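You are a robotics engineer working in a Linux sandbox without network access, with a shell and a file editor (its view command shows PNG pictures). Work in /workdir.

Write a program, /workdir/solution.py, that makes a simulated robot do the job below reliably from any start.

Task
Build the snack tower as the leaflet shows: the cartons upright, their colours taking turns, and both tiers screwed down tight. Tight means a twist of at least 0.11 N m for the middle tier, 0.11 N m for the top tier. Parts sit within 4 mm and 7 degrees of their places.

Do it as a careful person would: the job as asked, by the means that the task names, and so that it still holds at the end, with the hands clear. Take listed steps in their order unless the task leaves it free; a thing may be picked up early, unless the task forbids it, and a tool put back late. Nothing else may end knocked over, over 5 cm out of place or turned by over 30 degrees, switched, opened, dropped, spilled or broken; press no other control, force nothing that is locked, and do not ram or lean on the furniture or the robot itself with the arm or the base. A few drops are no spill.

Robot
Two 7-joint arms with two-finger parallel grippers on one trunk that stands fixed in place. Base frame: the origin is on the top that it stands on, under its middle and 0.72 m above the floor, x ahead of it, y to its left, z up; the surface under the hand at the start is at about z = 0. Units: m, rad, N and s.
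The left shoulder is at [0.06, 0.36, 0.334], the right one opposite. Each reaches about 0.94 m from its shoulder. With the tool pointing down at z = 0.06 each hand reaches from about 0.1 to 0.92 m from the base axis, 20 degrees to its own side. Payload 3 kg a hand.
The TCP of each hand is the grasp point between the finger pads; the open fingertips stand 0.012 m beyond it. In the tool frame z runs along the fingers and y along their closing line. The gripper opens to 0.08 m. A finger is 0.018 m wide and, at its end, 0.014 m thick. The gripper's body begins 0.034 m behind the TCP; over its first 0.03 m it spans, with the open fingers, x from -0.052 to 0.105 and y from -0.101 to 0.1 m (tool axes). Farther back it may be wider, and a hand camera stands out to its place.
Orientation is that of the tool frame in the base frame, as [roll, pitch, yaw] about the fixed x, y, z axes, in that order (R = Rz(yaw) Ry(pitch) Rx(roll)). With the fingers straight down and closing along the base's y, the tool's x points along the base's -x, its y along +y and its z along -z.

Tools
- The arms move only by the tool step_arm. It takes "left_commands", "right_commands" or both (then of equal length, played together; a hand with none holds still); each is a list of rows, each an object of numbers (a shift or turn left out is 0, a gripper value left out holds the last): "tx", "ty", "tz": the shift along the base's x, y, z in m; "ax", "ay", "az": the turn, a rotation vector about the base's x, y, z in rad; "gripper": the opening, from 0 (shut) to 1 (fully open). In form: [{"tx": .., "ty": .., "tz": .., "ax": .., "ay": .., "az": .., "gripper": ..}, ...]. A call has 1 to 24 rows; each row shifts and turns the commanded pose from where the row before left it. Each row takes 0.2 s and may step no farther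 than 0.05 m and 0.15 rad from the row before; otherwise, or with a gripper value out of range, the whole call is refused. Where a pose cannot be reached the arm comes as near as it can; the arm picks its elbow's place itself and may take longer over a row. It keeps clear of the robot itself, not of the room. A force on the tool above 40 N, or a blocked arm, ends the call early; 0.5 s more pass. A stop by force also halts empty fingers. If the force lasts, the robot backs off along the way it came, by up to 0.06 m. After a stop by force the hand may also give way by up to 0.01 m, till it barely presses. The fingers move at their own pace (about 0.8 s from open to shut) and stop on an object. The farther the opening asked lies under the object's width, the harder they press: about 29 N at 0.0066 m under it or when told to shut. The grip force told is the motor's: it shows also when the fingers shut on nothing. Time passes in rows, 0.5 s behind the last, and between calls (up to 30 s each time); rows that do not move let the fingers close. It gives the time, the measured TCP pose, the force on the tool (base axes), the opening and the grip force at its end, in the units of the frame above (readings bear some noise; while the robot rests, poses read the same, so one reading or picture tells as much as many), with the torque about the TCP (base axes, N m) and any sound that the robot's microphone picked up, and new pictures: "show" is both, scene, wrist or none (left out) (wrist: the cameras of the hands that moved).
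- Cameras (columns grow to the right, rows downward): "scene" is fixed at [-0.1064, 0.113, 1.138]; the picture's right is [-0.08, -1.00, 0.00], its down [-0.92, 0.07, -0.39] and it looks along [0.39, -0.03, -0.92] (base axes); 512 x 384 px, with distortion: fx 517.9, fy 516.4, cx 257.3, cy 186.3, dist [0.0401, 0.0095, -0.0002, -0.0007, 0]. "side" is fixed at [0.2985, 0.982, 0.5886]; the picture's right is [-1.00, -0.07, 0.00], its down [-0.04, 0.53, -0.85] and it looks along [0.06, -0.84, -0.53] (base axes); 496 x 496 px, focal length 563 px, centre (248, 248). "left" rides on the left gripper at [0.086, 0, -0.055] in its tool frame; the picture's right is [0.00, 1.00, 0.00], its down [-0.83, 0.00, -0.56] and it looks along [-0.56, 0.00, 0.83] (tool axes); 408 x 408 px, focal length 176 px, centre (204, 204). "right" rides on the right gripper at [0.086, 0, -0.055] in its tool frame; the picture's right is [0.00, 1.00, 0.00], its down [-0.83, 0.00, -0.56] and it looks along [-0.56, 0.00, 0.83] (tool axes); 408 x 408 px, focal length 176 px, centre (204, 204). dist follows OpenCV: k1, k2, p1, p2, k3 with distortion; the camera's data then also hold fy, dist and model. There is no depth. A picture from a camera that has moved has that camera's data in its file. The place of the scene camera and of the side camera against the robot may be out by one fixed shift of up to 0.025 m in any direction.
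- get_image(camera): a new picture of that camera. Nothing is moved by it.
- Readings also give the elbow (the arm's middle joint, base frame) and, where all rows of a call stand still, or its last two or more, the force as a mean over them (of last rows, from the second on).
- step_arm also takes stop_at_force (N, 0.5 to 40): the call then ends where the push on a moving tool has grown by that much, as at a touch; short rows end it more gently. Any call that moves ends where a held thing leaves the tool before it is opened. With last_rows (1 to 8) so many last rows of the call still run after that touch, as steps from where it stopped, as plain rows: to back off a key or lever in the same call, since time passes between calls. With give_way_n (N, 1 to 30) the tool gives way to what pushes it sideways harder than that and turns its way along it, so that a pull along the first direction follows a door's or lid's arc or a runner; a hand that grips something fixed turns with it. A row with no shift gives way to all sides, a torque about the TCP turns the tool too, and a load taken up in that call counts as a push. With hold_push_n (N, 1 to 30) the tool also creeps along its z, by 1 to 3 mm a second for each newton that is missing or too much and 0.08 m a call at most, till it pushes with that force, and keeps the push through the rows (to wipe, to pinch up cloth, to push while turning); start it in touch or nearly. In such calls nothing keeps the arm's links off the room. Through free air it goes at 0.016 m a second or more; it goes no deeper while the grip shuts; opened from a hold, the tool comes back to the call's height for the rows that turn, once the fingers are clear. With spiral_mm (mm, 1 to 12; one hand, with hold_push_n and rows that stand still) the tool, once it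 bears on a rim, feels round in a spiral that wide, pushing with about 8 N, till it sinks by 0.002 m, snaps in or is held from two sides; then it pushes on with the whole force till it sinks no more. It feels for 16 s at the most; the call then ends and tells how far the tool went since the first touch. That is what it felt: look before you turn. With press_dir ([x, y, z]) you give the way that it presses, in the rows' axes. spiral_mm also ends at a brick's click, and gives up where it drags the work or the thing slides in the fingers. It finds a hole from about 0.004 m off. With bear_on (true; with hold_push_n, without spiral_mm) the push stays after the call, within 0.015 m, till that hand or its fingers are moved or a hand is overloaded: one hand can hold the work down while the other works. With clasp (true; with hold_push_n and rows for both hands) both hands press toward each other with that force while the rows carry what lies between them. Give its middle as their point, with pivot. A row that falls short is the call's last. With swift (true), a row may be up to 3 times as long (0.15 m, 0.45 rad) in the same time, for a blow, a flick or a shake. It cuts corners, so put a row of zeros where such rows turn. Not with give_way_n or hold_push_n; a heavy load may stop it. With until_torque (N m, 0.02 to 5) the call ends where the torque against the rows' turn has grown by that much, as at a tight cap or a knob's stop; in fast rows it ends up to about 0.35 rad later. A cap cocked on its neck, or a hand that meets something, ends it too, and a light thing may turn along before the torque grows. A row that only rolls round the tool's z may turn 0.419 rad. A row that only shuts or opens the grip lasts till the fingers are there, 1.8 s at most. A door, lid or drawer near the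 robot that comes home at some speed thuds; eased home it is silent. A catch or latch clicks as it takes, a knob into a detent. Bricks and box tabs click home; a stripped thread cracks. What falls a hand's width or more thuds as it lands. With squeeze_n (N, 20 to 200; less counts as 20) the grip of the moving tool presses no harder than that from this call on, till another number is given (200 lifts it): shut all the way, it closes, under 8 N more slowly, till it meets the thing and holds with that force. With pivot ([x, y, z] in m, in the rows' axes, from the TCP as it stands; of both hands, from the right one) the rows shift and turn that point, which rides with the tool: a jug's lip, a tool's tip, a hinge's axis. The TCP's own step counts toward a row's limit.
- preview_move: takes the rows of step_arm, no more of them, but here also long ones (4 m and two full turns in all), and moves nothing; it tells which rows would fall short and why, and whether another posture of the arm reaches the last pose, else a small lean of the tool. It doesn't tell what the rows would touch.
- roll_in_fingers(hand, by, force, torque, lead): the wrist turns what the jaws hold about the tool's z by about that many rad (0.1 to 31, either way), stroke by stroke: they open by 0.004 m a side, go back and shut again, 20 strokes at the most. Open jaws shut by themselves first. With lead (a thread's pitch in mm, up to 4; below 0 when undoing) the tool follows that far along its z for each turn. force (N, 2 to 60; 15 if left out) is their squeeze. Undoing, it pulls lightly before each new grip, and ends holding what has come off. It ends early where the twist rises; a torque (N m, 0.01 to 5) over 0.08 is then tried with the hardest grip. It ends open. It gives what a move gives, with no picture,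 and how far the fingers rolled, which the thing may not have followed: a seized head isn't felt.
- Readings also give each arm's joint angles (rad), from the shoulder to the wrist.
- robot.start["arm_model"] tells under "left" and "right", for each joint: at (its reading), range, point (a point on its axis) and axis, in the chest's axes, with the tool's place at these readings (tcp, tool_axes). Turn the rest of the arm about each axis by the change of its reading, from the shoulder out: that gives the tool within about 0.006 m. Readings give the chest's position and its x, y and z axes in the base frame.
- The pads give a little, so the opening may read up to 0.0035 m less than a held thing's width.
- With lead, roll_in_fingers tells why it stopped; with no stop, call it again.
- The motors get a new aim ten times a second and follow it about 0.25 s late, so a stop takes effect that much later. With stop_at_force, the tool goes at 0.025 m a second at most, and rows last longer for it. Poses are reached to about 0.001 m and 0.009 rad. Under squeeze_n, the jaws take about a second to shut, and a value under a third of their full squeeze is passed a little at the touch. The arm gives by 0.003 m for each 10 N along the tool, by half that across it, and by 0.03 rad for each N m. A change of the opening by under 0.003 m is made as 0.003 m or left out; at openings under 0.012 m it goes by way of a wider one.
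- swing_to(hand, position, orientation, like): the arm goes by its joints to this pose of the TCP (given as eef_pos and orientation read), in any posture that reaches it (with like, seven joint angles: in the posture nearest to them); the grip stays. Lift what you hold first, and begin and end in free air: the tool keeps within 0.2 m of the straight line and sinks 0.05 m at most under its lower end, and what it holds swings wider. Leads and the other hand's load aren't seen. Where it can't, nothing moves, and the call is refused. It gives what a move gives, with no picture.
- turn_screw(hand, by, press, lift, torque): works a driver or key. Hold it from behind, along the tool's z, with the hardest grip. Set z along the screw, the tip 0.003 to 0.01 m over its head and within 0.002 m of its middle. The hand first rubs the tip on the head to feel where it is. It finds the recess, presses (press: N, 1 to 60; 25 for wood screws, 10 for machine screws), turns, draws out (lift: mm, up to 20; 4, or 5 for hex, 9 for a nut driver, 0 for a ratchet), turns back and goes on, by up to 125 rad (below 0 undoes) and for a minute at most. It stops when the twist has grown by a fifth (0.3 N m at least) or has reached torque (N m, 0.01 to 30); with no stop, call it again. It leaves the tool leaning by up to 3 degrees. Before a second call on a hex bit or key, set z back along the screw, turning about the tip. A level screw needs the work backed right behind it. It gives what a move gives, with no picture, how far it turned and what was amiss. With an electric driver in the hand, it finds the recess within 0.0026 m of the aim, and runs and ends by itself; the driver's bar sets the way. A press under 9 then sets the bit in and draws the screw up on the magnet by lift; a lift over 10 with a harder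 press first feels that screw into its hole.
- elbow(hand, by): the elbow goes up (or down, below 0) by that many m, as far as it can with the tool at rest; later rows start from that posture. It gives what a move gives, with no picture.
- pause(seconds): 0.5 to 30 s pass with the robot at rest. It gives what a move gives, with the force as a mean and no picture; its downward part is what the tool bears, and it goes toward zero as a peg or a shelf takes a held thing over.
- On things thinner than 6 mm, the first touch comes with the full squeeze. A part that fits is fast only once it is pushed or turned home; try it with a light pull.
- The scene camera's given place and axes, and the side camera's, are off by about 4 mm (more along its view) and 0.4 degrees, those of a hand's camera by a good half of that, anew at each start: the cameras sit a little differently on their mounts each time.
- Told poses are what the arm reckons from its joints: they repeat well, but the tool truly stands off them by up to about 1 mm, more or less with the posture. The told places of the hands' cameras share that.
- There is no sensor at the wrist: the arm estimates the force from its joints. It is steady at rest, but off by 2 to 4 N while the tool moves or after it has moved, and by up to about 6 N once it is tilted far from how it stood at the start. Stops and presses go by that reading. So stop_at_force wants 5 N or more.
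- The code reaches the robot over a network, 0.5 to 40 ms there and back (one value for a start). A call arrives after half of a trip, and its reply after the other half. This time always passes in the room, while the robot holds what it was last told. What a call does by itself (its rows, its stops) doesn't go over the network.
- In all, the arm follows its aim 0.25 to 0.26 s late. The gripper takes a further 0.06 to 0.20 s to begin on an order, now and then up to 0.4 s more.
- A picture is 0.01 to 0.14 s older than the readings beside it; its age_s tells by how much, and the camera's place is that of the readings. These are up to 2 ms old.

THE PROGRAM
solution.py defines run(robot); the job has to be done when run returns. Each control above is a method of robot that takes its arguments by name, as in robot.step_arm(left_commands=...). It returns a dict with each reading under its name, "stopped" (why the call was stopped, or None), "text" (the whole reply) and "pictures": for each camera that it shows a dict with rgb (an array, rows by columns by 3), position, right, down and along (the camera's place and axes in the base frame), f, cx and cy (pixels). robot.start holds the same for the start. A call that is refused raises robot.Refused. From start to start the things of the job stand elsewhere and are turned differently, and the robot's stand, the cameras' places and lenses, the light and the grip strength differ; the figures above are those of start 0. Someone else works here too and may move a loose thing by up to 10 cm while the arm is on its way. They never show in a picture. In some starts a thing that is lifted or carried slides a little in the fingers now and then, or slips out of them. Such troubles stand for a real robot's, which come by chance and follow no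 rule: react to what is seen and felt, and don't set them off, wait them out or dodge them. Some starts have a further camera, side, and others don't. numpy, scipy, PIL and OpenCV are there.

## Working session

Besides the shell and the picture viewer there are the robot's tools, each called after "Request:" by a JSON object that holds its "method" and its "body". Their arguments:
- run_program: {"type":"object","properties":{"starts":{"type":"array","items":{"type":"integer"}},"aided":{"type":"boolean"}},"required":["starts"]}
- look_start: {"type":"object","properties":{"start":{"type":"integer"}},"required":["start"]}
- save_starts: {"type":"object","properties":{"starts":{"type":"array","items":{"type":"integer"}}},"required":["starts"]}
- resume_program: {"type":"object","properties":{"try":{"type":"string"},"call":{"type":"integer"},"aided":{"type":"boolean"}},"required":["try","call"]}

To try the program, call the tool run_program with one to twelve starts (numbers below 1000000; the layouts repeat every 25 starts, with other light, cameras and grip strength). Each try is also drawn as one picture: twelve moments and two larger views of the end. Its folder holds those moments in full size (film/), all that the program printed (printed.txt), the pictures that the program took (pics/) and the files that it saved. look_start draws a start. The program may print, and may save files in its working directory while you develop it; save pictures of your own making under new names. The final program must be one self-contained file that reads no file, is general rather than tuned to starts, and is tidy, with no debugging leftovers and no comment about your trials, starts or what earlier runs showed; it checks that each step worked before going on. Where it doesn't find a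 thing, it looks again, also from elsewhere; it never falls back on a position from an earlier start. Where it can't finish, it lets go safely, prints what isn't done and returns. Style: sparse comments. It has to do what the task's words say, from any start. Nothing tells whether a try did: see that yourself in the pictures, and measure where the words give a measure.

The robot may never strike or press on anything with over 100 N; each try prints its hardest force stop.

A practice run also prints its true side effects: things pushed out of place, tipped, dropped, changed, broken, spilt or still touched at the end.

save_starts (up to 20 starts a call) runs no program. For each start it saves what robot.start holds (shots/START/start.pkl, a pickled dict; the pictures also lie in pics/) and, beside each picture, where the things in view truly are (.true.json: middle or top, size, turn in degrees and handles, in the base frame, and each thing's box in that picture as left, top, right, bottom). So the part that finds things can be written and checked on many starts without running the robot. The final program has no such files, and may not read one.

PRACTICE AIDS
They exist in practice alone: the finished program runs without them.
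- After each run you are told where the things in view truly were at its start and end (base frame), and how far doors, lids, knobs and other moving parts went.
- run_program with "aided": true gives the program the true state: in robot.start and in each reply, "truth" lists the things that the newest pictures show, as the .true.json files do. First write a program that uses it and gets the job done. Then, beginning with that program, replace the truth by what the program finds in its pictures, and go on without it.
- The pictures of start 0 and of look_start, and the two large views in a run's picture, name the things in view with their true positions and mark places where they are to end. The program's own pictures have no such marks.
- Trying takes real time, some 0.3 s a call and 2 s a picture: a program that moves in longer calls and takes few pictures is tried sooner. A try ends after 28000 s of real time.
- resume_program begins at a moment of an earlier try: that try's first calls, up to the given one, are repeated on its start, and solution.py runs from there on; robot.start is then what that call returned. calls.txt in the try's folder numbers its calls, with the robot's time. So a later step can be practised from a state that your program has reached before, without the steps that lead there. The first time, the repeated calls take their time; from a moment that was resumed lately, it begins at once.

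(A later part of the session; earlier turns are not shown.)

```bash
cd /workdir && ls && cat src/s1_geom.py src/s2_models.py
```

```text
ba.py
ba33.pkl
ba33b.pkl
dev.py
explib.py
mon.txt
o1.txt
o2.txt
pics
runs
shots
solution.py
src
start0
t1.py
t2.py
tp.py
tpa.sh
util.py
v
worlds
"""Builds the snack tower: big cartons, hoop, middle tier, small cartons, top tier, lollipops."""
import itertools

import cv2
import numpy as np
from scipy import ndimage
from scipy.spatial.transform import Rotation

# ---------------------------------------------------------------- geometry

DEG = np.pi / 180
UP = np.array([0.0, 0.0, 1.0])
DOWN = np.diag([-1.0, 1.0, -1.0, 1.0])


def turn(axis, angle):
    angle = np.asarray(angle, float)
    i, j = (axis + 1) % 3, (axis + 2) % 3
    T = np.zeros(angle.shape + (4, 4))
    T[..., axis, axis] = T[..., 3, 3] = 1
    T[..., i, i] = T[..., j, j] = np.cos(angle)
    T[..., j, i] = np.sin(angle)
    T[..., i, j] = -T[..., j, i]
    return T


def rx(angle):
    return turn(0, angle)


def ry(angle):
    return turn(1, angle)


def rz(angle):
    return turn(2, angle)


def at(x=0.0, y=0.0, z=0.0):
    p = np.stack(np.broadcast_arrays(x, y, z), -1)
    T = np.zeros(p.shape[:-1] + (4, 4)) + np.eye(4)
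    T[..., :3, 3] = p
    return T


def pos(T):
    return T[..., :3, 3]


def axes(T):
    return T[..., :3, :3]


def placed(T, p):
    T = T.copy()
    T[..., :3, 3] = p
    return T


def inv(T):
    return np.linalg.inv(T)


def apply(T, points):
    return points @ axes(T).swapaxes(-1, -2) + pos(T)[..., None, :]


def norm(v):
    return np.sqrt(np.einsum('...i,...i', v, v))


def unit(v):
    return v / np.maximum(norm(v), 1e-12)[..., None]


def dot(a, b):
    return np.einsum('...i,...i', a, b)


def cross(a, b):
    return a[..., [1, 2, 0]] * b[..., [2, 0, 1]] - a[..., [2, 0, 1]] * b[..., [1, 2, 0]]


def offset(goal, start):
    """Shift and rotation vector, in base axes, from one pose to another."""
    spin = Rotation.from_matrix(axes(goal) @ axes(start).swapaxes(-1, -2)).as_rotvec()
    return np.concatenate([pos(goal) - pos(start), spin], -1)


def nudged(T, step):
    out = placed(T, pos(T) + step[:3])
    out[:3, :3] = Rotation.from_rotvec(step[3:]).as_matrix() @ axes(T)
    return out


def heading(T):
    return np.arctan2(T[..., 1, 0], T[..., 0, 0])


def lean(T):
    return np.arccos(np.clip(T[..., 2, 2], -1, 1))


def mesh(*ranges):
    return [g.ravel() for g in np.meshgrid(*ranges, indexing='ij')]


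# A solid is a box or a z-cylinder with these half sizes, grown by a radius.
SOLID = np.dtype([('T', float, (4, 4)), ('half', float, 3), ('round', bool), ('grow', float), ('paint', 'U6')])


def box(T, size, paint=''):
    T = T.reshape(-1, 4, 4)
    s = np.zeros(len(T), SOLID)
    s['T'], s['half'], s['paint'] = T, np.array(size) / 2, paint
    return s


def block(x, y, z, paint=''):
    return box(at(np.mean(x), np.mean(y), np.mean(z)), (np.ptp(x), np.ptp(y), np.ptp(z)), paint)


def drum(radius, low, high, paint='', T=np.eye(4)):
    s = box(T @ at(z=(low + high) / 2), (2 * radius, 2 * radius, high - low), paint)
    s['round'] = True
    return s


def ball(centre, radius, paint=''):
    s = box(at(*centre), (0, 0, 0), paint)
    s['grow'] = radius
    return s


def join(*solids):
    return np.concatenate(solids, -1) if solids else np.zeros(0, SOLID)


def moved(solids, T):
    out = np.broadcast_to(solids, T.shape[:-2] + solids.shape[-1:]).copy()
    out['T'] = T[..., None, :, :] @ solids['T']
    return out


def grown(solids, by):
    out = solids.copy()
    out['grow'] += by
    return out


def nearest_in(s, points):
    R, half = axes(s['T']), s['half']
    p = ((points - pos(s['T']))[:, None] @ R)[:, 0]
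    q = np.clip(p, -half, half)
    scale = np.minimum(1, half[:, 0] / np.maximum(norm(p[:, :2]), 1e-9))
    q[:, :2] = np.where(s['round'][:, None], p[:, :2] * scale[:, None], q[:, :2])
    return (R @ q[..., None])[..., 0] + pos(s['T'])


def extent(s, directions):
    local, half = np.abs(directions @ axes(s['T'])), s['half'][:, None]
    flat = np.where(s['round'][:, None], half[..., 0] * norm(local[..., :2]), dot(local[..., :2], half[..., :2]))
    return flat + local[..., 2] * half[..., 2] + s['grow'][:, None]


def gaps(a, b):
    """Lower bounds on the distances of pairs of solids, by separating axes."""
    p = pos(a['T'])
    for _ in range(2):
        q = nearest_in(b, p)
        p = nearest_in(a, q)
    u, v = axes(a['T']).swapaxes(1, 2), axes(b['T']).swapaxes(1, 2)
    crossed = cross(u[:, :, None], v[:, None]).reshape(-1, 9, 3)
    n = unit(np.concatenate([u, v, crossed, (p - q)[:, None], (p - nearest_in(b, p))[:, None]], 1) + 1e-9 * UP)
    return (np.abs(dot(n, (pos(a['T']) - pos(b['T']))[:, None])) - extent(a, n) - extent(b, n)).max(1)


def clearance(bodies, others, limit=0.02):
    """For each row of solids, its least distance to the others, up to a limit."""
    out = np.full(len(bodies), float(limit))
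    flat = bodies.ravel()
    if len(flat) == 0 or len(others) == 0:
        return out
    centres, radii = pos(flat['T']), norm(flat['half']) + flat['grow']
    spans, middles = extent(others, np.eye(3)[None]) + limit, pos(others['T'])
    low, high = (centres - radii[:, None]).min(0), (centres + radii[:, None]).max(0)
    own = extent(flat, np.eye(3)[None])
    pairs = [(np.flatnonzero((np.abs(centres - middles[k]) < own + spans[k]).all(1)), k)
             for k in np.flatnonzero(((middles + spans > low) & (middles - spans < high)).all(1))]
    if not any(len(i) for i, _ in pairs):
        return out
    i, k = np.concatenate([i for i, _ in pairs]), np.concatenate([np.full(len(i), k) for i, k in pairs])
    row = i // bodies.shape[1]
    apart = norm(centres[i] - nearest_in(others[k], centres[i])) - others['grow'][k]
    np.minimum.at(out, row, apart - (flat['half'].min(1) + flat['grow'])[i])
    unsure = (apart - radii[i] < out[row] - 1e-9) & (out[row] > -0.004)
    if unsure.any():
        np.minimum.at(out, row[unsure], gaps(flat[i[unsure]], others[k[unsure]]))
    return out


def ray_spans(origin, directions, s):
    """Where rays (rows) enter and leave solids (columns); entry > exit is a miss."""
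    R, half = axes(s['T']), s['half'] + s['grow'][:, None]
    o = ((origin - pos(s['T']))[:, None] @ R)[:, 0]
    d = (directions @ R).swapaxes(0, 1) + 1e-12
    a, b = (-half - o) / d, (half - o) / d
    enter, leave = np.minimum(a, b).max(2), np.maximum(a, b).min(2)
    is_ball = ~s['half'].any(1)
    curved = s['round'] | is_ball
    keep = np.stack([curved, curved, is_ball], 1)[curved]
    o, d = o[curved] * keep, d[:, curved] * keep
    middle = -dot(o, d) / dot(d, d)
    square = middle ** 2 - (dot(o, o) - half[curved, 0] ** 2) / dot(d, d)
    root = np.sign(square) * np.sqrt(np.abs(square))
    enter[:, curved] = np.maximum(enter[:, curved], middle - root)
    leave[:, curved] = np.minimum(leave[:, curved], middle + root)
    return enter, leave


# ---------------------------------------------------------------- shapes

# A sample of a crease between faces a and b, or of a round side of that radius about the tangent.
EDGE = np.dtype([('p', float, 3), ('tangent', float, 3), ('radius', float), ('a', float, 3), ('b', float, 3),
                 ('owner', int)])


def sphere_points(n):
    z = (np.arange(n) + 0.5) / n * 2 - 1
    angle = np.arange(n) * 2.399963
    return np.stack([np.sqrt(1 - z * z) * np.cos(angle), np.sqrt(1 - z * z) * np.sin(angle), z], 1)


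def edge_samples(solids, step):
    found = []

    def add(p, tangent, radius=0.0, a=(0, 0, 0), b=(0, 0, 0)):
        e = np.zeros(len(p), EDGE)
        R = axes(s['T']).T
        e['p'], e['tangent'], e['a'], e['b'] = apply(s['T'], p), tangent @ R, a @ R, b @ R
        e['radius'], e['owner'] = radius, owner
        found.append(e)

    def spread(half):
        n = int(2 * half / step + 0.3)
        return ((np.arange(n) + 1) / (n + 1) * 2 - 1)[:, None] * half

    eye = np.eye(3)
    for owner, s in enumerate(solids):
        half = s['half']
        if not s['paint']:
            continue
        if not half.any():
            add(np.zeros((48, 3)), sphere_points(48), s['grow'])
        elif s['round']:
            ring = rz(np.linspace(0, 2 * np.pi, max(12, int(6 * half[0] / step + 0.3)), endpoint=False))
            out, along = ring[:, :3, 0], ring[:, :3, 1]
            for sign in (-1, 1):
                add(out * half[0] + sign * half[2] * UP, along, a=out, b=sign * UP)
                add(spread(half[2]) * UP, sign * UP, half[0])
        else:
            for i, u, v in itertools.product(range(3), (-1, 1), (-1, 1)):
                a, b = u * eye[(i + 1) % 3], v * eye[(i + 2) % 3]
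                add(spread(half[i]) * eye[i] + (a + b) * half, eye[i], a=a, b=b)
    return np.concatenate(found)


class Shape:
    def __init__(self, *solids, step=0.003):
        self.solids = join(*solids)
        self.edges = edge_samples(self.solids, step)
        self.radius = norm(self.edges['p']).max() + self.solids['grow'].max()


def around(n):
    return rz(np.arange(n) * 2 * np.pi / n)


def hand_solids(width):
    finger = join(block((-0.009, 0.009), (0, 0.0145), (-0.006, 0.012)),
                  box(at(0, 0.0155, -0.015) @ rx(0.62), (0.021, 0.011, 0.022)),
                  block((-0.0105, 0.0105), (0.003, 0.0265), (-0.036, -0.022)))
    return join(moved(finger, at(y=width / 2)), moved(finger, rz(np.pi) @ at(y=width / 2)),
                block((-0.021, 0.021), (-0.102, 0.102), (-0.11, -0.034)),
                block((-0.053, 0.075), (-0.018, 0.018), (-0.1, -0.047)),
                block((0.068, 0.106), (-0.022, 0.022), (-0.09, -0.046)),
                block((-0.025, 0.025), (-0.095, 0.095), (-0.145, -0.11)),
                drum(0.05, -0.16, -0.09))


def finger_shape(width, frame):
    lines = np.array([[8.7, 13.5, 9.9, 8.8, 10.0, 10.0], [8.9, 14.4, -4.2, 8.9, 14.3, 8.1],
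                      [8.9, 9.0, 8.1, 9.0, 9.3, -3.9], [7.0, 8.2, -5.5, -7.2, 8.6, -5.3],
                      [10.3, 24.5, -21.5, 8.8, 16.6, -7.0], [10.1, 24.9, -32.2, 10.2, 25.1, -23.4],
                      [-9.1, 8.7, -6.9, -10.9, 15.8, -19.1]]).reshape(-1, 2, 3) / 1000 + (0, width / 2, 0)
    lines = apply(frame, np.concatenate([lines[:, ::-1], lines * (1, -1, 1)]))
    shape = Shape(ball((0, 0, -1), 0.001, 'white'))
    shape.edges = np.zeros(len(lines) * 7, EDGE)
    shape.edges['p'] = np.linspace(lines[:, 0], lines[:, 1], 7, axis=1).reshape(-1, 3)
    shape.edges['tangent'] = np.repeat(unit(lines[:, 1] - lines[:, 0]), 7, 0)
    return shape


def hoop_shape():
    shape = Shape(drum(HOOP_RADIUS + 0.0013, 0, HOOP_HEIGHT, 'purple'), step=0.006)
    outer = shape.edges[shape.edges['radius'] == 0]
    inner = outer.copy()
    inner['p'] -= 0.0026 * outer['a']
    inner['a'] *= -1
    shape.edges = np.concatenate([outer, inner])
    shape.edges['owner'] = np.round(np.arctan2(shape.edges['p'][:, 1], shape.edges['p'][:, 0]) / (15 * DEG)) % 24
    shape.solids = join(box(around(24) @ at(HOOP_RADIUS - 0.0003, 0, HOOP_HEIGHT / 2), (0.002, 0.021, HOOP_HEIGHT), 'purple'),
                        block((-0.024, 0.024), (-0.095, -0.080), (0, HOOP_HEIGHT), 'purple'))
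    return shape


BIG, SMALL = np.array([0.048, 0.022, 0.088]), np.array([0.038, 0.017, 0.056])
CARTONS = {'red': BIG, 'teal': BIG, 'pink': SMALL, 'yellow': SMALL}
BASE_POCKETS = around(6) @ at(0, 0.061, 0.020)
MIDDLE_POCKETS = around(4) @ at(0, 0.048, 0.0045)
POCKET_DEPTH = 0.012
BASE_SEAT, MIDDLE_SEAT, SCREW = 0.112, 0.066, 0.012
HOLES = around(3) @ at(0, 0.0135, 0.035)
HOOP_RADIUS, HOOP_HEIGHT = 0.080, 0.022
HEAD, STICK = 0.0107, 0.0655
BOARD = 0.008

SHAPES = {name: Shape(box(at(), size, name)) for name, size in CARTONS.items()}
SHAPES['base'] = Shape(drum(0.097, 0.001, 0.018, 'yellow'), drum(0.093, 0, 0.020),
                       box(BASE_POCKETS @ at(z=0.0055), (0.0548, 0.0283, 0.011), 'brown'),
                       drum(0.016, 0.020, BASE_SEAT, 'beige'), drum(0.004, BASE_SEAT, BASE_SEAT + SCREW))
SHAPES['middle'] = Shape(drum(0.072, 0.0035, 0.0045, 'beige'), drum(0.066, 0, 0.004),
                         box(MIDDLE_POCKETS @ at(z=0.0059), (0.0451, 0.024, 0.0118), 'brown'),
                         drum(0.0147, 0.0045, 0.065, 'beige'), drum(0.004, 0.065, MIDDLE_SEAT + SCREW))
SHAPES['top'] = Shape(drum(0.056, 0.0035, 0.0045, 'beige'), drum(0.050, 0, 0.004), drum(0.020, 0.0045, 0.035, 'beige'),
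                      drum(0.0023, -0.0014, -0.0013, 'brown', HOLES))
SHAPES['lollipop'] = Shape(ball((0, 0, 0), HEAD, 'orange'), drum(0.0072, -0.014, -0.004), drum(0.0045, -0.024, -0.014),
                           drum(0.0018, 0.0012 - STICK, -0.022, 'white'), step=0.002)
SHAPES['holder'] = Shape(box(at(z=0.01), (0.0237, 0.14, 0.02), 'plain'),
                         drum(0.0026, 0.0186, 0.0187, 'brown', at(y=np.array([-0.057, 0, 0.057]))))
SHAPES['hoop'] = hoop_shape()
SHAPES['carton board'] = Shape(box(at(z=BOARD / 2), (0.22, 0.29, BOARD), 'wood'), step=0.012)
SHAPES['parts board'] = Shape(box(at(z=BOARD / 2), (0.30, 0.33, BOARD), 'wood'), step=0.012)
SHAPES['side table'] = Shape(block((-0.2, 0.2), (0, 0.5), (-0.001, 0), 'wood'), step=0.012)
SHAPES['side table'].edges = SHAPES['side table'].edges[SHAPES['side table'].edges['p'][:, 1] < 0.001]
SHAPES['leaflet'] = Shape(block((0, 0.02), (-0.21, 0.21), (-0.001, 0), 'paper'),
                          box(ry(-60 * DEG) @ at(0.15, 0, -0.001), (0.30, 0.42, 0.002), 'paper'), step=0.01)
TABLE_WIDTH = 1.218
```

```bash
cd /workdir && cat src/s3_vision.py src/s4_find.py
```

```text
# ---------------------------------------------------------------- measuring in pictures

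# Weights on log red, green and blue whose sum is higher on a paint than beside it.
TONES = {'red': (2.4, -2.0, -0.4), 'teal': (-2.4, 1.6, 0.8), 'pink': (1.2, -3.6, 2.4), 'yellow': (0, 2.6, -2.4),
         'purple': (0, -3.0, 3.0), 'orange': (3.2, -2.4, -0.8), 'brown': (0, -3.0, 0), 'beige': (-0.4, 0, 3.6),
         'white': (0, 0, 2.6), 'wood': (4.0, 0, -3.0), 'paper': (1.5, 1.5, 0), 'plain': (0, 0, 0)}
BODY_ROW = 342
MOUNT = at(0.0856, 0, -0.0546) @ ry(-34.22 * DEG) @ rz(np.pi / 2)


def lookup(image, pixels):
    flat = pixels.reshape(-1, 2).astype(np.float32)
    padded = np.resize(flat, (-(-len(flat) // 512), 512, 2))
    values = cv2.remap(image, padded, None, cv2.INTER_LINEAR, borderMode=cv2.BORDER_CONSTANT)
    return values.reshape((-1,) + image.shape[2:])[:len(flat)].reshape(pixels.shape[:-1] + image.shape[2:])


class View:
    """A hand camera's picture, with what of the robot stood in its way."""

    def __init__(self, picture, blockers, skew=np.eye(4)):
        rgb = np.asarray(picture['rgb'], np.float32)
        pale = (np.ptp(rgb, axis=2) < 0.16 * rgb.max(2)) & (rgb.max(2) < 245)
        cast = rgb[pale].mean(0) if pale.sum() > 300 else np.ones(3, np.float32)
        self.rgb = rgb * np.clip(cast.mean() / cast, 0.95, 1.05)
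        told = at(*picture['position'])
        told[:3, :3] = Rotation.from_matrix(np.array([picture[k] for k in ('right', 'down', 'along')]).T).as_matrix()
        self.T, self.tool = told @ skew, told @ inv(MOUNT)
        self.f, self.centre = picture['f'], np.array([picture['cx'], picture['cy']]) - 0.5
        self.blockers, self.last_row = blockers, BODY_ROW

    def project(self, points):
        local = (points - pos(self.T)) @ axes(self.T)
        depth = np.maximum(local[..., 2], 1e-4)
        return local[..., :2] * (self.f / depth)[..., None] + self.centre, depth

    def shows(self, pixels, margin=3):
        return ((pixels > margin) & (pixels < np.array([self.rgb.shape[1] - 1, self.last_row]) - margin)).all(-1)


def open_edges(view, shape, T, others, most=160):
    """The edge samples of a posed shape that a view shows."""
    e, R, eye = shape.edges, axes(T).T, pos(view.T)
    p = apply(T, e['p'])
    facing_a, facing_b = dot(e['a'] @ R, unit(p - eye)), dot(e['b'] @ R, unit(p - eye))
    inner = (facing_a < -0.12) & (facing_b < -0.12)
    index = np.flatnonzero((inner | (facing_a * facing_b <= 0)) & view.shows(view.project(p)[0]))
    index = index[np.linspace(0, len(index) - 1, min(len(index), most)).astype(int)]
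    e, p, inner = e[index], p[index], inner[index]
    tangent = e['tangent'] @ R
    ray = p - eye - tangent * dot(p - eye, tangent)[:, None]
    normal = unit(cross(tangent, ray))
    normal[dot(normal, (e['a'] + e['b']) @ R) < 0] *= -1
    k = np.minimum(e['radius'] / np.maximum(norm(ray), 1e-6), 1)[:, None]
    normal = normal * np.sqrt(1 - k * k) - k * unit(ray)
    p = p + normal * e['radius'][:, None]
    pixel, depth = view.project(p)

    sight = unit(pos(T) - eye)
    others = join(others, view.blockers)
    others = others[norm(cross(pos(others['T']) - eye, sight)) < norm(others['half']) + others['grow'] + shape.radius]
    solids = join(moved(shape.solids, T), others)
    enter, leave = ray_spans(eye, p + normal * 0.0002 - eye, solids)
    hit = (enter < leave) & (leave > 0)
    hit[np.arange(len(e)), e['owner']] = False
    paint = shape.solids['paint'][e['owner']]
    behind = np.where(hit, enter, 9).argmin(1)
    alike = hit.any(1) & (solids['paint'][behind] == paint)
    clear = ~(hit & (enter < 1 - 0.002 / depth[:, None])).any(1) & view.shows(pixel) & (k[:, 0] < 0.9)
    flat = (normal @ axes(view.T))[:, :2]
    found = dict(index=index, p=p, normal=normal, pixel=pixel, across=unit(flat), paint=paint, rim=~inner,
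                 plain=inner | alike | (paint == 'plain'), gain=view.f / depth / np.maximum(norm(flat), 1e-6))
    return {name: value[clear] for name, value in found.items()}


def match_edges(view, e, window):
    """How many pixels outward of each sample the picture's edge lies, and how clear it is."""
    if not len(e['p']):
        return np.zeros(0), np.zeros(0)
    steps = np.arange(-np.ceil(window) - 2, np.ceil(window) + 2.1, 0.5)
    line = e['pixel'][:, None] + steps[:, None] * e['across'][:, None]
    beside = (e['across'][:, ::-1] * (0.7, -0.7))[:, None]
    strip = np.clip(np.stack([line - beside, line, line + beside]), 0, view.rgb.shape[1] - 1)
    rgb = lookup(view.rgb, strip).mean(0)
    logs = np.log(rgb + 10)
    jump = logs[:, :-6] - logs[:, 6:]
    slope = norm(rgb[:, 2:-4] - rgb[:, 4:-2])
    tone = np.array([TONES[paint] for paint in e['paint']])
    strength = np.tanh(np.where(e['plain'][:, None], 2.0 * norm(jump), dot(jump, tone[:, None])))
    before, here, after = slope[:, :-2], slope[:, 1:-1], slope[:, 2:]
    steps, strength = steps[4:-4], strength[:, 1:-1] * ((here >= before) & (here > after))
    strength = strength * (here > 0.7 * ndimage.maximum_filter1d(here * (strength > 0.2), 7, axis=1))
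    best = np.arange(len(rgb)), (strength * np.exp(-0.5 * (steps / window) ** 2)).argmax(1)
    bend = np.minimum(before[best] - 2 * here[best] + after[best], -1e-6)
    shift = steps[best[1]] + 0.25 * np.clip((before[best] - after[best]) / bend, -1, 1)
    return shift, np.clip((strength[best] - 0.15) / 0.45, 0, 1)


def spread_of(shift, spin):
    return np.diag(1 / np.concatenate([np.broadcast_to(shift, 3), np.broadcast_to(spin, 3)]) ** 2)


LOOSE = spread_of(0.02, 0.4)


def fit_pose(shape, T, views, others, windows=(4, 2.5, 1.5), prior=None, weight=LOOSE):
    """Moves a pose till the shape's edges lie on those in the views; also gives the share that do."""
    prior = T if prior is None else prior
    quality, n = 0.0, 6 + len(views)
    # One more unknown for each view: how much blur and shade swell the outline.
    stiffness = np.eye(n) / 0.2 ** 2
    stiffness[:6, :6] = weight
    for window in windows:
        rows = [(np.zeros((0, n)), [], [], [], [])]
        for view, column in zip(views, np.eye(len(views))):
            e = open_edges(view, shape, T, others, most=max(90, 420 // len(views)))
            shift, clear = match_edges(view, e, window)
            J = e['gain'][:, None] * np.hstack([e['normal'], cross(e['p'] - pos(T), e['normal'])])
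            trust = clear * np.where(e['plain'], 0.5, 1) * min(1, 50 / max(len(shift), 1)) / 0.5 ** 2
            rows.append((np.hstack([J, np.outer(e['rim'], column)]), shift, trust, clear, np.where(e['plain'], 0.25, 1)))
        J, shift, trust, clear, share = (np.concatenate(column) for column in zip(*rows))
        if len(shift) < 8:
            return T, 0.0
        pull, step = np.r_[offset(prior, T), np.zeros(len(views))], np.zeros(n)
        for scale in window * np.array([1.0, 0.6, 0.45, 0.35, 0.35]):
            w = trust / (1 + ((shift - J @ step) / scale) ** 2) ** 1.5
            step = np.linalg.solve(J.T @ (J * w[:, None]) + stiffness, J.T @ (w * shift) + stiffness @ pull)
        T = nudged(T, step[:6])
        quality = float((share * clear * np.exp(-0.5 * ((shift - J @ step) / 0.8) ** 2)).sum() / (share.sum() + 4))
    return T, quality


def camera_skew(pictures, width):
    """How a hand camera sits off its told place, from where it sees its own fingers."""
    views = [View(picture, join()) for picture in pictures]
    for view in views:
        view.T, view.last_row = MOUNT, view.rgb.shape[0]
    fingers = finger_shape(width, inv(MOUNT))
    e = open_edges(views[0], fingers, MOUNT, join())
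    shifts = np.stack(mesh(*[np.arange(-0.009, 0.0091, 0.001)] * 3), 1)
    pixels = views[0].project(e['p'] + shifts[:, None])[0]
    tone = np.log(np.median([view.rgb[..., 2] for view in views], 0) + 10)
    steps = np.tanh(2 * (lookup(tone, pixels - 1.5 * e['across']) - lookup(tone, pixels + 1.5 * e['across'])))
    T = at(*shifts[steps.sum(1).argmax()]) @ MOUNT
    T, quality = fit_pose(fingers, T, views, join(), (2.5, 1.5, 1), MOUNT, spread_of(0.003, 0.0012))
    return inv(T) @ MOUNT if quality > 0.3 else np.eye(4)


def camera_twist(things, views):
    """The turn of a hand camera about its TCP, which the fingers can't show, that makes its views agree."""
    H, g = np.eye(3) / 0.004 ** 2, np.zeros(3)
    for thing in things:
        others = join(*[other.solids for other in things if other is not thing])
        A, b = np.zeros((9, 9)), np.zeros(9)
        for view in views:
            e = open_edges(view, thing.shape, thing.T, others, 60)
            shift, clear = match_edges(view, e, 2)
            twist = -cross(e['p'] - pos(view.tool), e['normal']) @ axes(view.tool)
            J = e['gain'][:, None] * np.hstack([e['normal'], cross(e['p'] - pos(thing.T), e['normal']), twist])
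            w = 2 * clear / (1 + shift ** 2) ** 1.5
            A, b = A + J.T @ (J * w[:, None]), b + J.T @ (w * shift)
        K = A[6:, :6] @ inv(A[:6, :6] + LOOSE)
        H, g = H + A[6:, 6:] - K @ A[:6, 6:], g + b[6:] - K @ b[:6]
    return nudged(np.eye(4), np.r_[0, 0, 0, np.linalg.solve(H, g)])


# ---------------------------------------------------------------- finding things

CELL = 0.003
GRID_X, GRID_Y = np.arange(0.0, 0.72, CELL), np.arange(-0.78, 0.80, CELL)
LEVEL = spread_of((0.02, 0.02, 0.0004), (0.003, 0.003, 0.4))
NEARLY_LEVEL = spread_of((0.02, 0.02, 0.003), (0.04, 0.04, 0.4))
HUES = {'red': (-10, 14, 0.42), 'pink': (-55, -10, 0.25), 'teal': (130, 197, 0.27), 'yellow': (36, 60, 0.56),
        'orange': (4, 26, 0.56)}


class Thing:
    def __init__(self, kind, T, quality=1.0, views=()):
        self.kind, self.shape, self.T, self.quality = kind, SHAPES[kind], T, quality
        self.views = list(views)

    @property
    def solids(self):
        return moved(self.shape.solids, self.T)


def solids_of(things):
    return join(*[thing.solids for thing in things])


def hidden(view, points, solids):
    eye = pos(view.T)
    enter, leave = ray_spans(eye, points - eye, join(solids, view.blockers))
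    return ((enter < leave) & (leave > 0) & (enter < 0.99)).any(1)


def best_views(views, point, count, solids=join()):
    """The views that show a point largest."""
    sizes = []
    for view in views:
        pixel, depth = view.project(point[None])
        sizes.append(1 / depth[0] if view.shows(pixel)[0] and not hidden(view, point[None], solids)[0] else 0)
    sizes = np.array(sizes) / [norm(pos(view.T) - point) for view in views]
    return [views[k] for k in np.argsort(-sizes)[:count] if sizes[k] > 0]


def cover(view, solids):
    """A mask of the pixels that solids take up."""
    mask = np.zeros(view.rgb.shape[:2], np.uint8)
    n = sphere_points(40)
    for s in solids:
        corner = np.sign(n) if not s['round'] else np.c_[unit(n[:, :2]), np.sign(n[:, 2])]
        pixels, depth = view.project(apply(s['T'], corner * s['half'] + n * s['grow'] * 1.06))
        if (depth > 0.02).sum() > 3:
            cv2.fillConvexPoly(mask, cv2.convexHull(np.round(pixels[depth > 0.02]).astype(np.int32)), 1)
    return mask > 0


def unblocked(view):
    mask = ~cover(view, view.blockers)
    mask[BODY_ROW:] = False
    return mask


def on_plane(view, image, z, xs=GRID_X, ys=GRID_Y):
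    """A picture laid on a level plane; zero where it doesn't reach."""
    K = np.array([[view.f, 0, view.centre[0]], [0, view.f, view.centre[1]], [0, 0, 1]])
    plane = np.stack([(0, ys[1] - ys[0], 0), (xs[1] - xs[0], 0, 0), (xs[0], ys[0], z) - pos(view.T)], 1)
    flat = cv2.warpPerspective(image, K @ axes(view.T).T @ plane, (len(ys), len(xs)),
                               flags=cv2.INTER_LINEAR | cv2.WARP_INVERSE_MAP)
    x, y = xs[:, None] - view.T[0, 3], ys - view.T[1, 3]
    flat[(x * x + y * y > 0.42 ** 2) | (x * view.T[0, 2] + y * view.T[1, 2] < (view.T[2, 3] - z) * view.T[2, 2])] = 0
    return flat


def outline_matches(kind, views, others, level, yaws, owners=(0,), count=3):
    """Level poses at which the upper edges of some of a shape's solids show up best."""
    shape = SHAPES[kind]
    e = shape.edges[np.isin(shape.edges['owner'], owners) & ((shape.edges['a'] + shape.edges['b'])[:, 2] > 0.9)]
    e = e[dot(e['a'], e['p']) > 0] if kind == 'hoop' else e
    e = e[::max(1, len(e) // 48)]
    ways = around(16)[:, :2, 0]
    steps, seen = np.zeros((8, len(GRID_X), len(GRID_Y)), np.float32), 0.7
    for view in views:
        tone = np.log(view.rgb + 10) @ np.float32(TONES[shape.solids['paint'][owners[0]]])
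        valid = np.float32(unblocked(view) & ~cover(view, others))
        tone, valid = cv2.split(on_plane(view, np.dstack([tone, valid]), level + e['p'][0, 2]))
        valid = cv2.erode(np.float32(valid > 0.99), np.ones((3, 3)))
        slope = [cv2.Sobel(tone, cv2.CV_32F, 1 - k, k) * valid / 3 for k in (1, 0)]
        steps += np.clip(-np.tensordot(np.float32(ways[:8]), slope, 1), -1, 1)
        seen = seen + valid
    pad = int(shape.radius / CELL) + 2
    steps = np.pad(np.concatenate([steps, -steps]) / seen, ((0, 0), (pad, pad), (pad, pad)))
    scores = np.zeros((len(yaws), len(GRID_X), len(GRID_Y)), np.float32)
    for score, yaw in zip(scores, yaws):
        cells = np.round(apply(rz(yaw), e['p']) / CELL).astype(int) + pad
        for (i, j, _), k in zip(cells, (apply(rz(yaw), e['a'] + e['b'])[:, :2] @ ways.T).argmax(1)):
            score += steps[k, i:i + len(GRID_X), j:j + len(GRID_Y)]
    poses = []
    for _ in range(count):
        k, i, j = np.unravel_index(scores.argmax(), scores.shape)
        poses.append(at(GRID_X[i], GRID_Y[j], level) @ rz(yaws[k]))
        scores[:, max(i - 5, 0):i + 6, max(j - 5, 0):j + 6] = -1e9
    return poses


def best_fit(kind, poses, views, others, windows=(4, 2.5, 1.5), weight=LOOSE, count=5):
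    things = []
    for T in poses:
        near = views if SHAPES[kind].radius > 0.15 else best_views(views, pos(T), count)
        things.append(Thing(kind, *fit_pose(SHAPES[kind], T, near, others, windows, weight=weight), near))
    return max(things, key=lambda thing: thing.quality)


def mean_tone(views, paint, points):
    total, count = 0.0, 1e-6
    for view in views:
        pixels = view.project(points)[0]
        total = total + np.log(lookup(view.rgb, pixels) + 10) @ TONES[paint] * view.shows(pixels)
        count = count + view.shows(pixels)
    return total / count + np.zeros(points.shape[:-1])


def with_best_heading(thing):
    """The pose turned so that the pockets, holes or bow lie where the views show them."""
    if thing.kind == 'hoop':
        paint, marks = 'purple', np.stack(mesh(np.linspace(-0.021, 0.021, 9), [-0.086, -0.091], [0.011, 0.018]), 1)
    else:
        e, solids = thing.shape.edges, thing.shape.solids
        e = e[(solids['paint'][e['owner']] == 'brown') & ((e['a'] + e['b'])[:, 2] > 0.9)]
        paint, marks = 'brown', e['p'] - 0.001 * (e['a'] + e['b'])
    poses = thing.T @ around(180)
    return poses[mean_tone(thing.views, paint, apply(poses, marks)).mean(1).argmax()]


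def find_round(kind, views, others):
    weight = LEVEL if kind == 'base' else NEARLY_LEVEL
    found = []
    for T in outline_matches(kind, views, others, 0 if kind == 'base' else BOARD, [0], range(24 if kind == 'hoop' else 1)):
        thing = Thing(kind, T, views=best_views(views, pos(T), 5))
        for windows in ((4, 2.5), (2.5, 1.5, 1.5)):
            thing = best_fit(kind, [with_best_heading(thing)], views, others, windows, weight)
        found.append(thing)
        if thing.quality > 0.6:
            break
    return max(found, key=lambda thing: thing.quality)


def find_straight(kind, views, others):
    if kind == 'holder':
        poses = outline_matches(kind, views, others, BOARD, np.arange(-30, 31, 2) * DEG, (1, 2, 3), 8)
        return best_fit(kind, poses, views, others, weight=LEVEL)
    yaws = [0] if kind == 'side table' else np.arange(-21, 22, 1.5) * DEG
    return best_fit(kind, outline_matches(kind, views, others, 0, yaws, count=2), views, others, (9, 5, 2.5), LEVEL)


def paint_masks(view):
    hue, saturation, value = cv2.split(cv2.cvtColor(view.rgb, cv2.COLOR_RGB2HSV))
    return {paint: ((hue - low) % 360 < high - low) & (saturation > least) & (value * saturation > 20)
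            for paint, (low, high, least) in HUES.items()}


def paint_volume(paint, views, others):
    """On a grid over the table: positive where all views show this paint, negative where one looks through."""
    heights = np.arange(0, 0.135, CELL)
    images, rough = [], 0
    for view in views:
        masks = paint_masks(view)
        own = cv2.morphologyEx(np.uint8(masks[paint]), cv2.MORPH_CLOSE, np.ones((5, 5)))
        own[cover(view, grown(others[others['paint'] == paint], 0.002))] = 0
        unsure = np.uint8(np.any(list(masks.values()), 0) | cover(view, others[others['paint'] == 'beige']))
        for contour in cv2.findContours(own, cv2.RETR_EXTERNAL, cv2.CHAIN_APPROX_SIMPLE)[0]:
            cv2.fillPoly(own, [contour], 1)
            cv2.fillConvexPoly(unsure, cv2.convexHull(contour), 1)
        unsure = cv2.morphologyEx(unsure, cv2.MORPH_CLOSE, np.ones((9, 9))) | cv2.dilate(own, np.ones((5, 5)))
        images.append(np.float32(np.dstack([own, (1 - own) * (1 - 0.9 * unsure)]) * unblocked(view)[..., None]))
        rough = rough + np.array([on_plane(view, images[-1], z, GRID_X[::2], GRID_Y[::2]) for z in heights[3::3]])
    likely = np.argwhere((rough[..., 0] > 1.5) & (rough[..., 0] > 2 * rough[..., 1]))[:, 1:] * 2
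    if not len(likely):
        return np.zeros((1, 1, 1), np.float32), np.zeros(3)
    low, high = np.maximum(likely.min(0) - 16, 0), likely.max(0) + 16
    xs, ys = GRID_X[low[0]:high[0]], GRID_Y[low[1]:high[1]]
    votes = np.stack([sum(on_plane(view, image, z, xs, ys) for view, image in zip(views, images)) for z in heights], 2)
    volume = np.maximum((votes[..., 0] - 3 * votes[..., 1] - 0.7) / (votes.sum(-1) + 1), -0.6)
    return volume, np.array([xs[0], ys[0], 0])


def in_volume(volume, corner, points):
    cells = np.round((points - corner) / CELL).astype(int)
    inside = ((cells >= 0) & (cells < volume.shape)).all(-1)
    return np.where(inside, volume[tuple(np.moveaxis(cells * inside[..., None], -1, 0))], -0.6)


def carve(volume, corner, solids):
    cells = np.argwhere(volume > -0.3)
    points = cells * CELL + corner
    for k in range(len(solids)):
        inside = norm(nearest_in(solids[k:k + 1], points) - points) <= solids['grow'][k] + 1e-9
        volume[tuple(cells[inside].T)] = -0.3


def carton_guesses(size, volume, corner, seed, count=4):
    """Poses near a seed at which a box takes in most of the paint."""
    poses = np.array([rz(yaw) @ ry(tip) @ rz(roll) for tip in np.arange(0, 91, 15) * DEG
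                      for yaw in np.linspace(0, 2 * np.pi, int(23 * np.sin(tip)) + 1, endpoint=False)
                      for roll in np.arange(0, 180, 15) * DEG if tip < 1.5 or yaw < 3.1])
    grid = np.stack(mesh([-0.4, 0, 0.4], [-0.33, 0.33], [-0.44, -0.15, 0.15, 0.44]), 1) * size
    moves = np.vstack([np.zeros(3), np.eye(3), -np.eye(3)])
    centres = np.tile(seed, (len(poses), 1))
    first = np.stack(mesh([-0.22, 0, 0.22], [0], np.linspace(-0.36, 0.36, 5)), 1) * size
    for shifts, keep in ((first, 500), (moves * 0.005, 300), (moves * 0.004, 200), (moves * 0.003, 100), (moves * 0.002, 100)):
        tried = centres[:, None] + apply(poses, shifts)
        scores = in_volume(volume, corner, tried[:, :, None] + apply(poses, grid)[:, None]).mean(2)
        rise = np.abs(poses[:, None, 2, :3])
        scores += 0.06 * (rise.max(2) > 0.99) - np.clip(5 * np.abs(tried[..., 2] - rise @ size / 2 - 0.004), 0.02, 0.08)
        order = np.argsort(-scores.max(1))[:keep]
        poses, centres = poses[order], tried[order, scores[order].argmax(1)]
    guesses = []
    for T, score in zip(placed(poses, centres), scores.max(1)[order]):
        if score > 0 and all(np.abs(np.diag(axes(T).T @ axes(G))).min() < 0.93 or norm(pos(T) - pos(G)) > 0.012
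                             for G in guesses[:count]):
            guesses.append(T)
    return guesses[:count]


def lollipop_guesses(head, views, count=3):
    """Poses with the stick along the brightest lines that leave a head."""
    yaw, tip = mesh(np.arange(0, 360, 3) * DEG, np.array([0, 40, 55, 63, 70, 76, 82, 89, 96, 104]) * DEG)
    poses = at(*head) @ rz(yaw) @ ry(tip)
    sticks = apply(poses, -np.linspace(0.026, STICK - 0.004, 8)[:, None] * UP)
    scores = np.zeros(len(poses))
    for view in views:
        aside = 0.0045 * unit(cross(poses[:, None, :3, 2], sticks - pos(view.T)))
        left, middle, right = mean_tone([view], 'white', np.stack([sticks - aside, sticks, sticks + aside]))
        scores += np.clip(middle - np.maximum(left, right), 0, 1).mean(1)
    guesses = []
    for _ in range(count):
        guesses.append(poses[scores.argmax()])
        scores[poses[:, :3, 2] @ guesses[-1][:3, 2] > 0.95] = -1
    return guesses


def find_painted(kind, wanted, views, others):
    """Up to so many cartons or lollipops of a kind, apart from those among the other solids."""
    volume, corner = paint_volume('orange' if kind == 'lollipop' else kind, views, others)
    carve(volume, corner, others[others['paint'] != 'brown'])
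    found = []
    for _ in range(wanted + 5):
        smooth = ndimage.uniform_filter(volume, 4 if kind == 'lollipop' else 6, mode='constant')
        if smooth.max() < 0.05 or sum(thing.quality > 0.55 for thing in found) >= wanted:
            break
        seed = np.array(np.unravel_index(smooth.argmax(), smooth.shape)) * CELL + corner - CELL / 2
        if kind == 'lollipop':
            guesses = lollipop_guesses(seed, best_views(views, seed, 5))
        else:
            guesses = carton_guesses(CARTONS[kind], volume, corner, seed)
        taken = ball(seed, 0.018)
        if guesses:
            thing = best_fit(kind, guesses, views, join(others, solids_of(found)), (5, 3, 2))
            core = thing.shape.solids[0]
            inside = in_volume(volume, corner, apply(thing.T, sphere_points(60) * (0.9 * core['half'] + 0.5 * core['grow'])))
            thing.quality *= np.clip(0.6 + 1.3 * inside.mean(), 0, 1)
            if thing.quality > 0.3 and clearance(thing.solids[None], solids_of(found))[0] > -0.004:
                found.append(thing)
                taken = join(ball(seed, 0.008), grown(thing.solids, 0.002))
        carve(volume, corner, taken)
    return sorted(found, key=lambda thing: -thing.quality)[:wanted]


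def print_evidence(carton, views, others):
    """Positive where the pale disc of the print lies toward the carton's -z, as on an upright one."""
    size, total = CARTONS[carton.kind], 0.0
    for view in views:
        toward = (pos(view.T) - pos(carton.T)) @ axes(carton.T)
        spots = np.stack(mesh([-0.2, 0, 0.2], [np.sign(toward[1]) / 2], [0.11, 0.16, 0.21, 0.26]), 1) * size
        spots = apply(carton.T, np.vstack([spots, spots * (1, 1, -1)]))
        shown = (view.shows(view.project(spots)[0]) & ~hidden(view, spots, others)).reshape(2, -1).all(0)
        upper, lower = mean_tone([view], carton.kind, spots).reshape(2, -1)
        total += (np.clip(upper - lower, -1, 1) * shown).mean() * max(abs(unit(toward)[1]) - 0.12, 0) * 0.25 / norm(toward)
    return total
```

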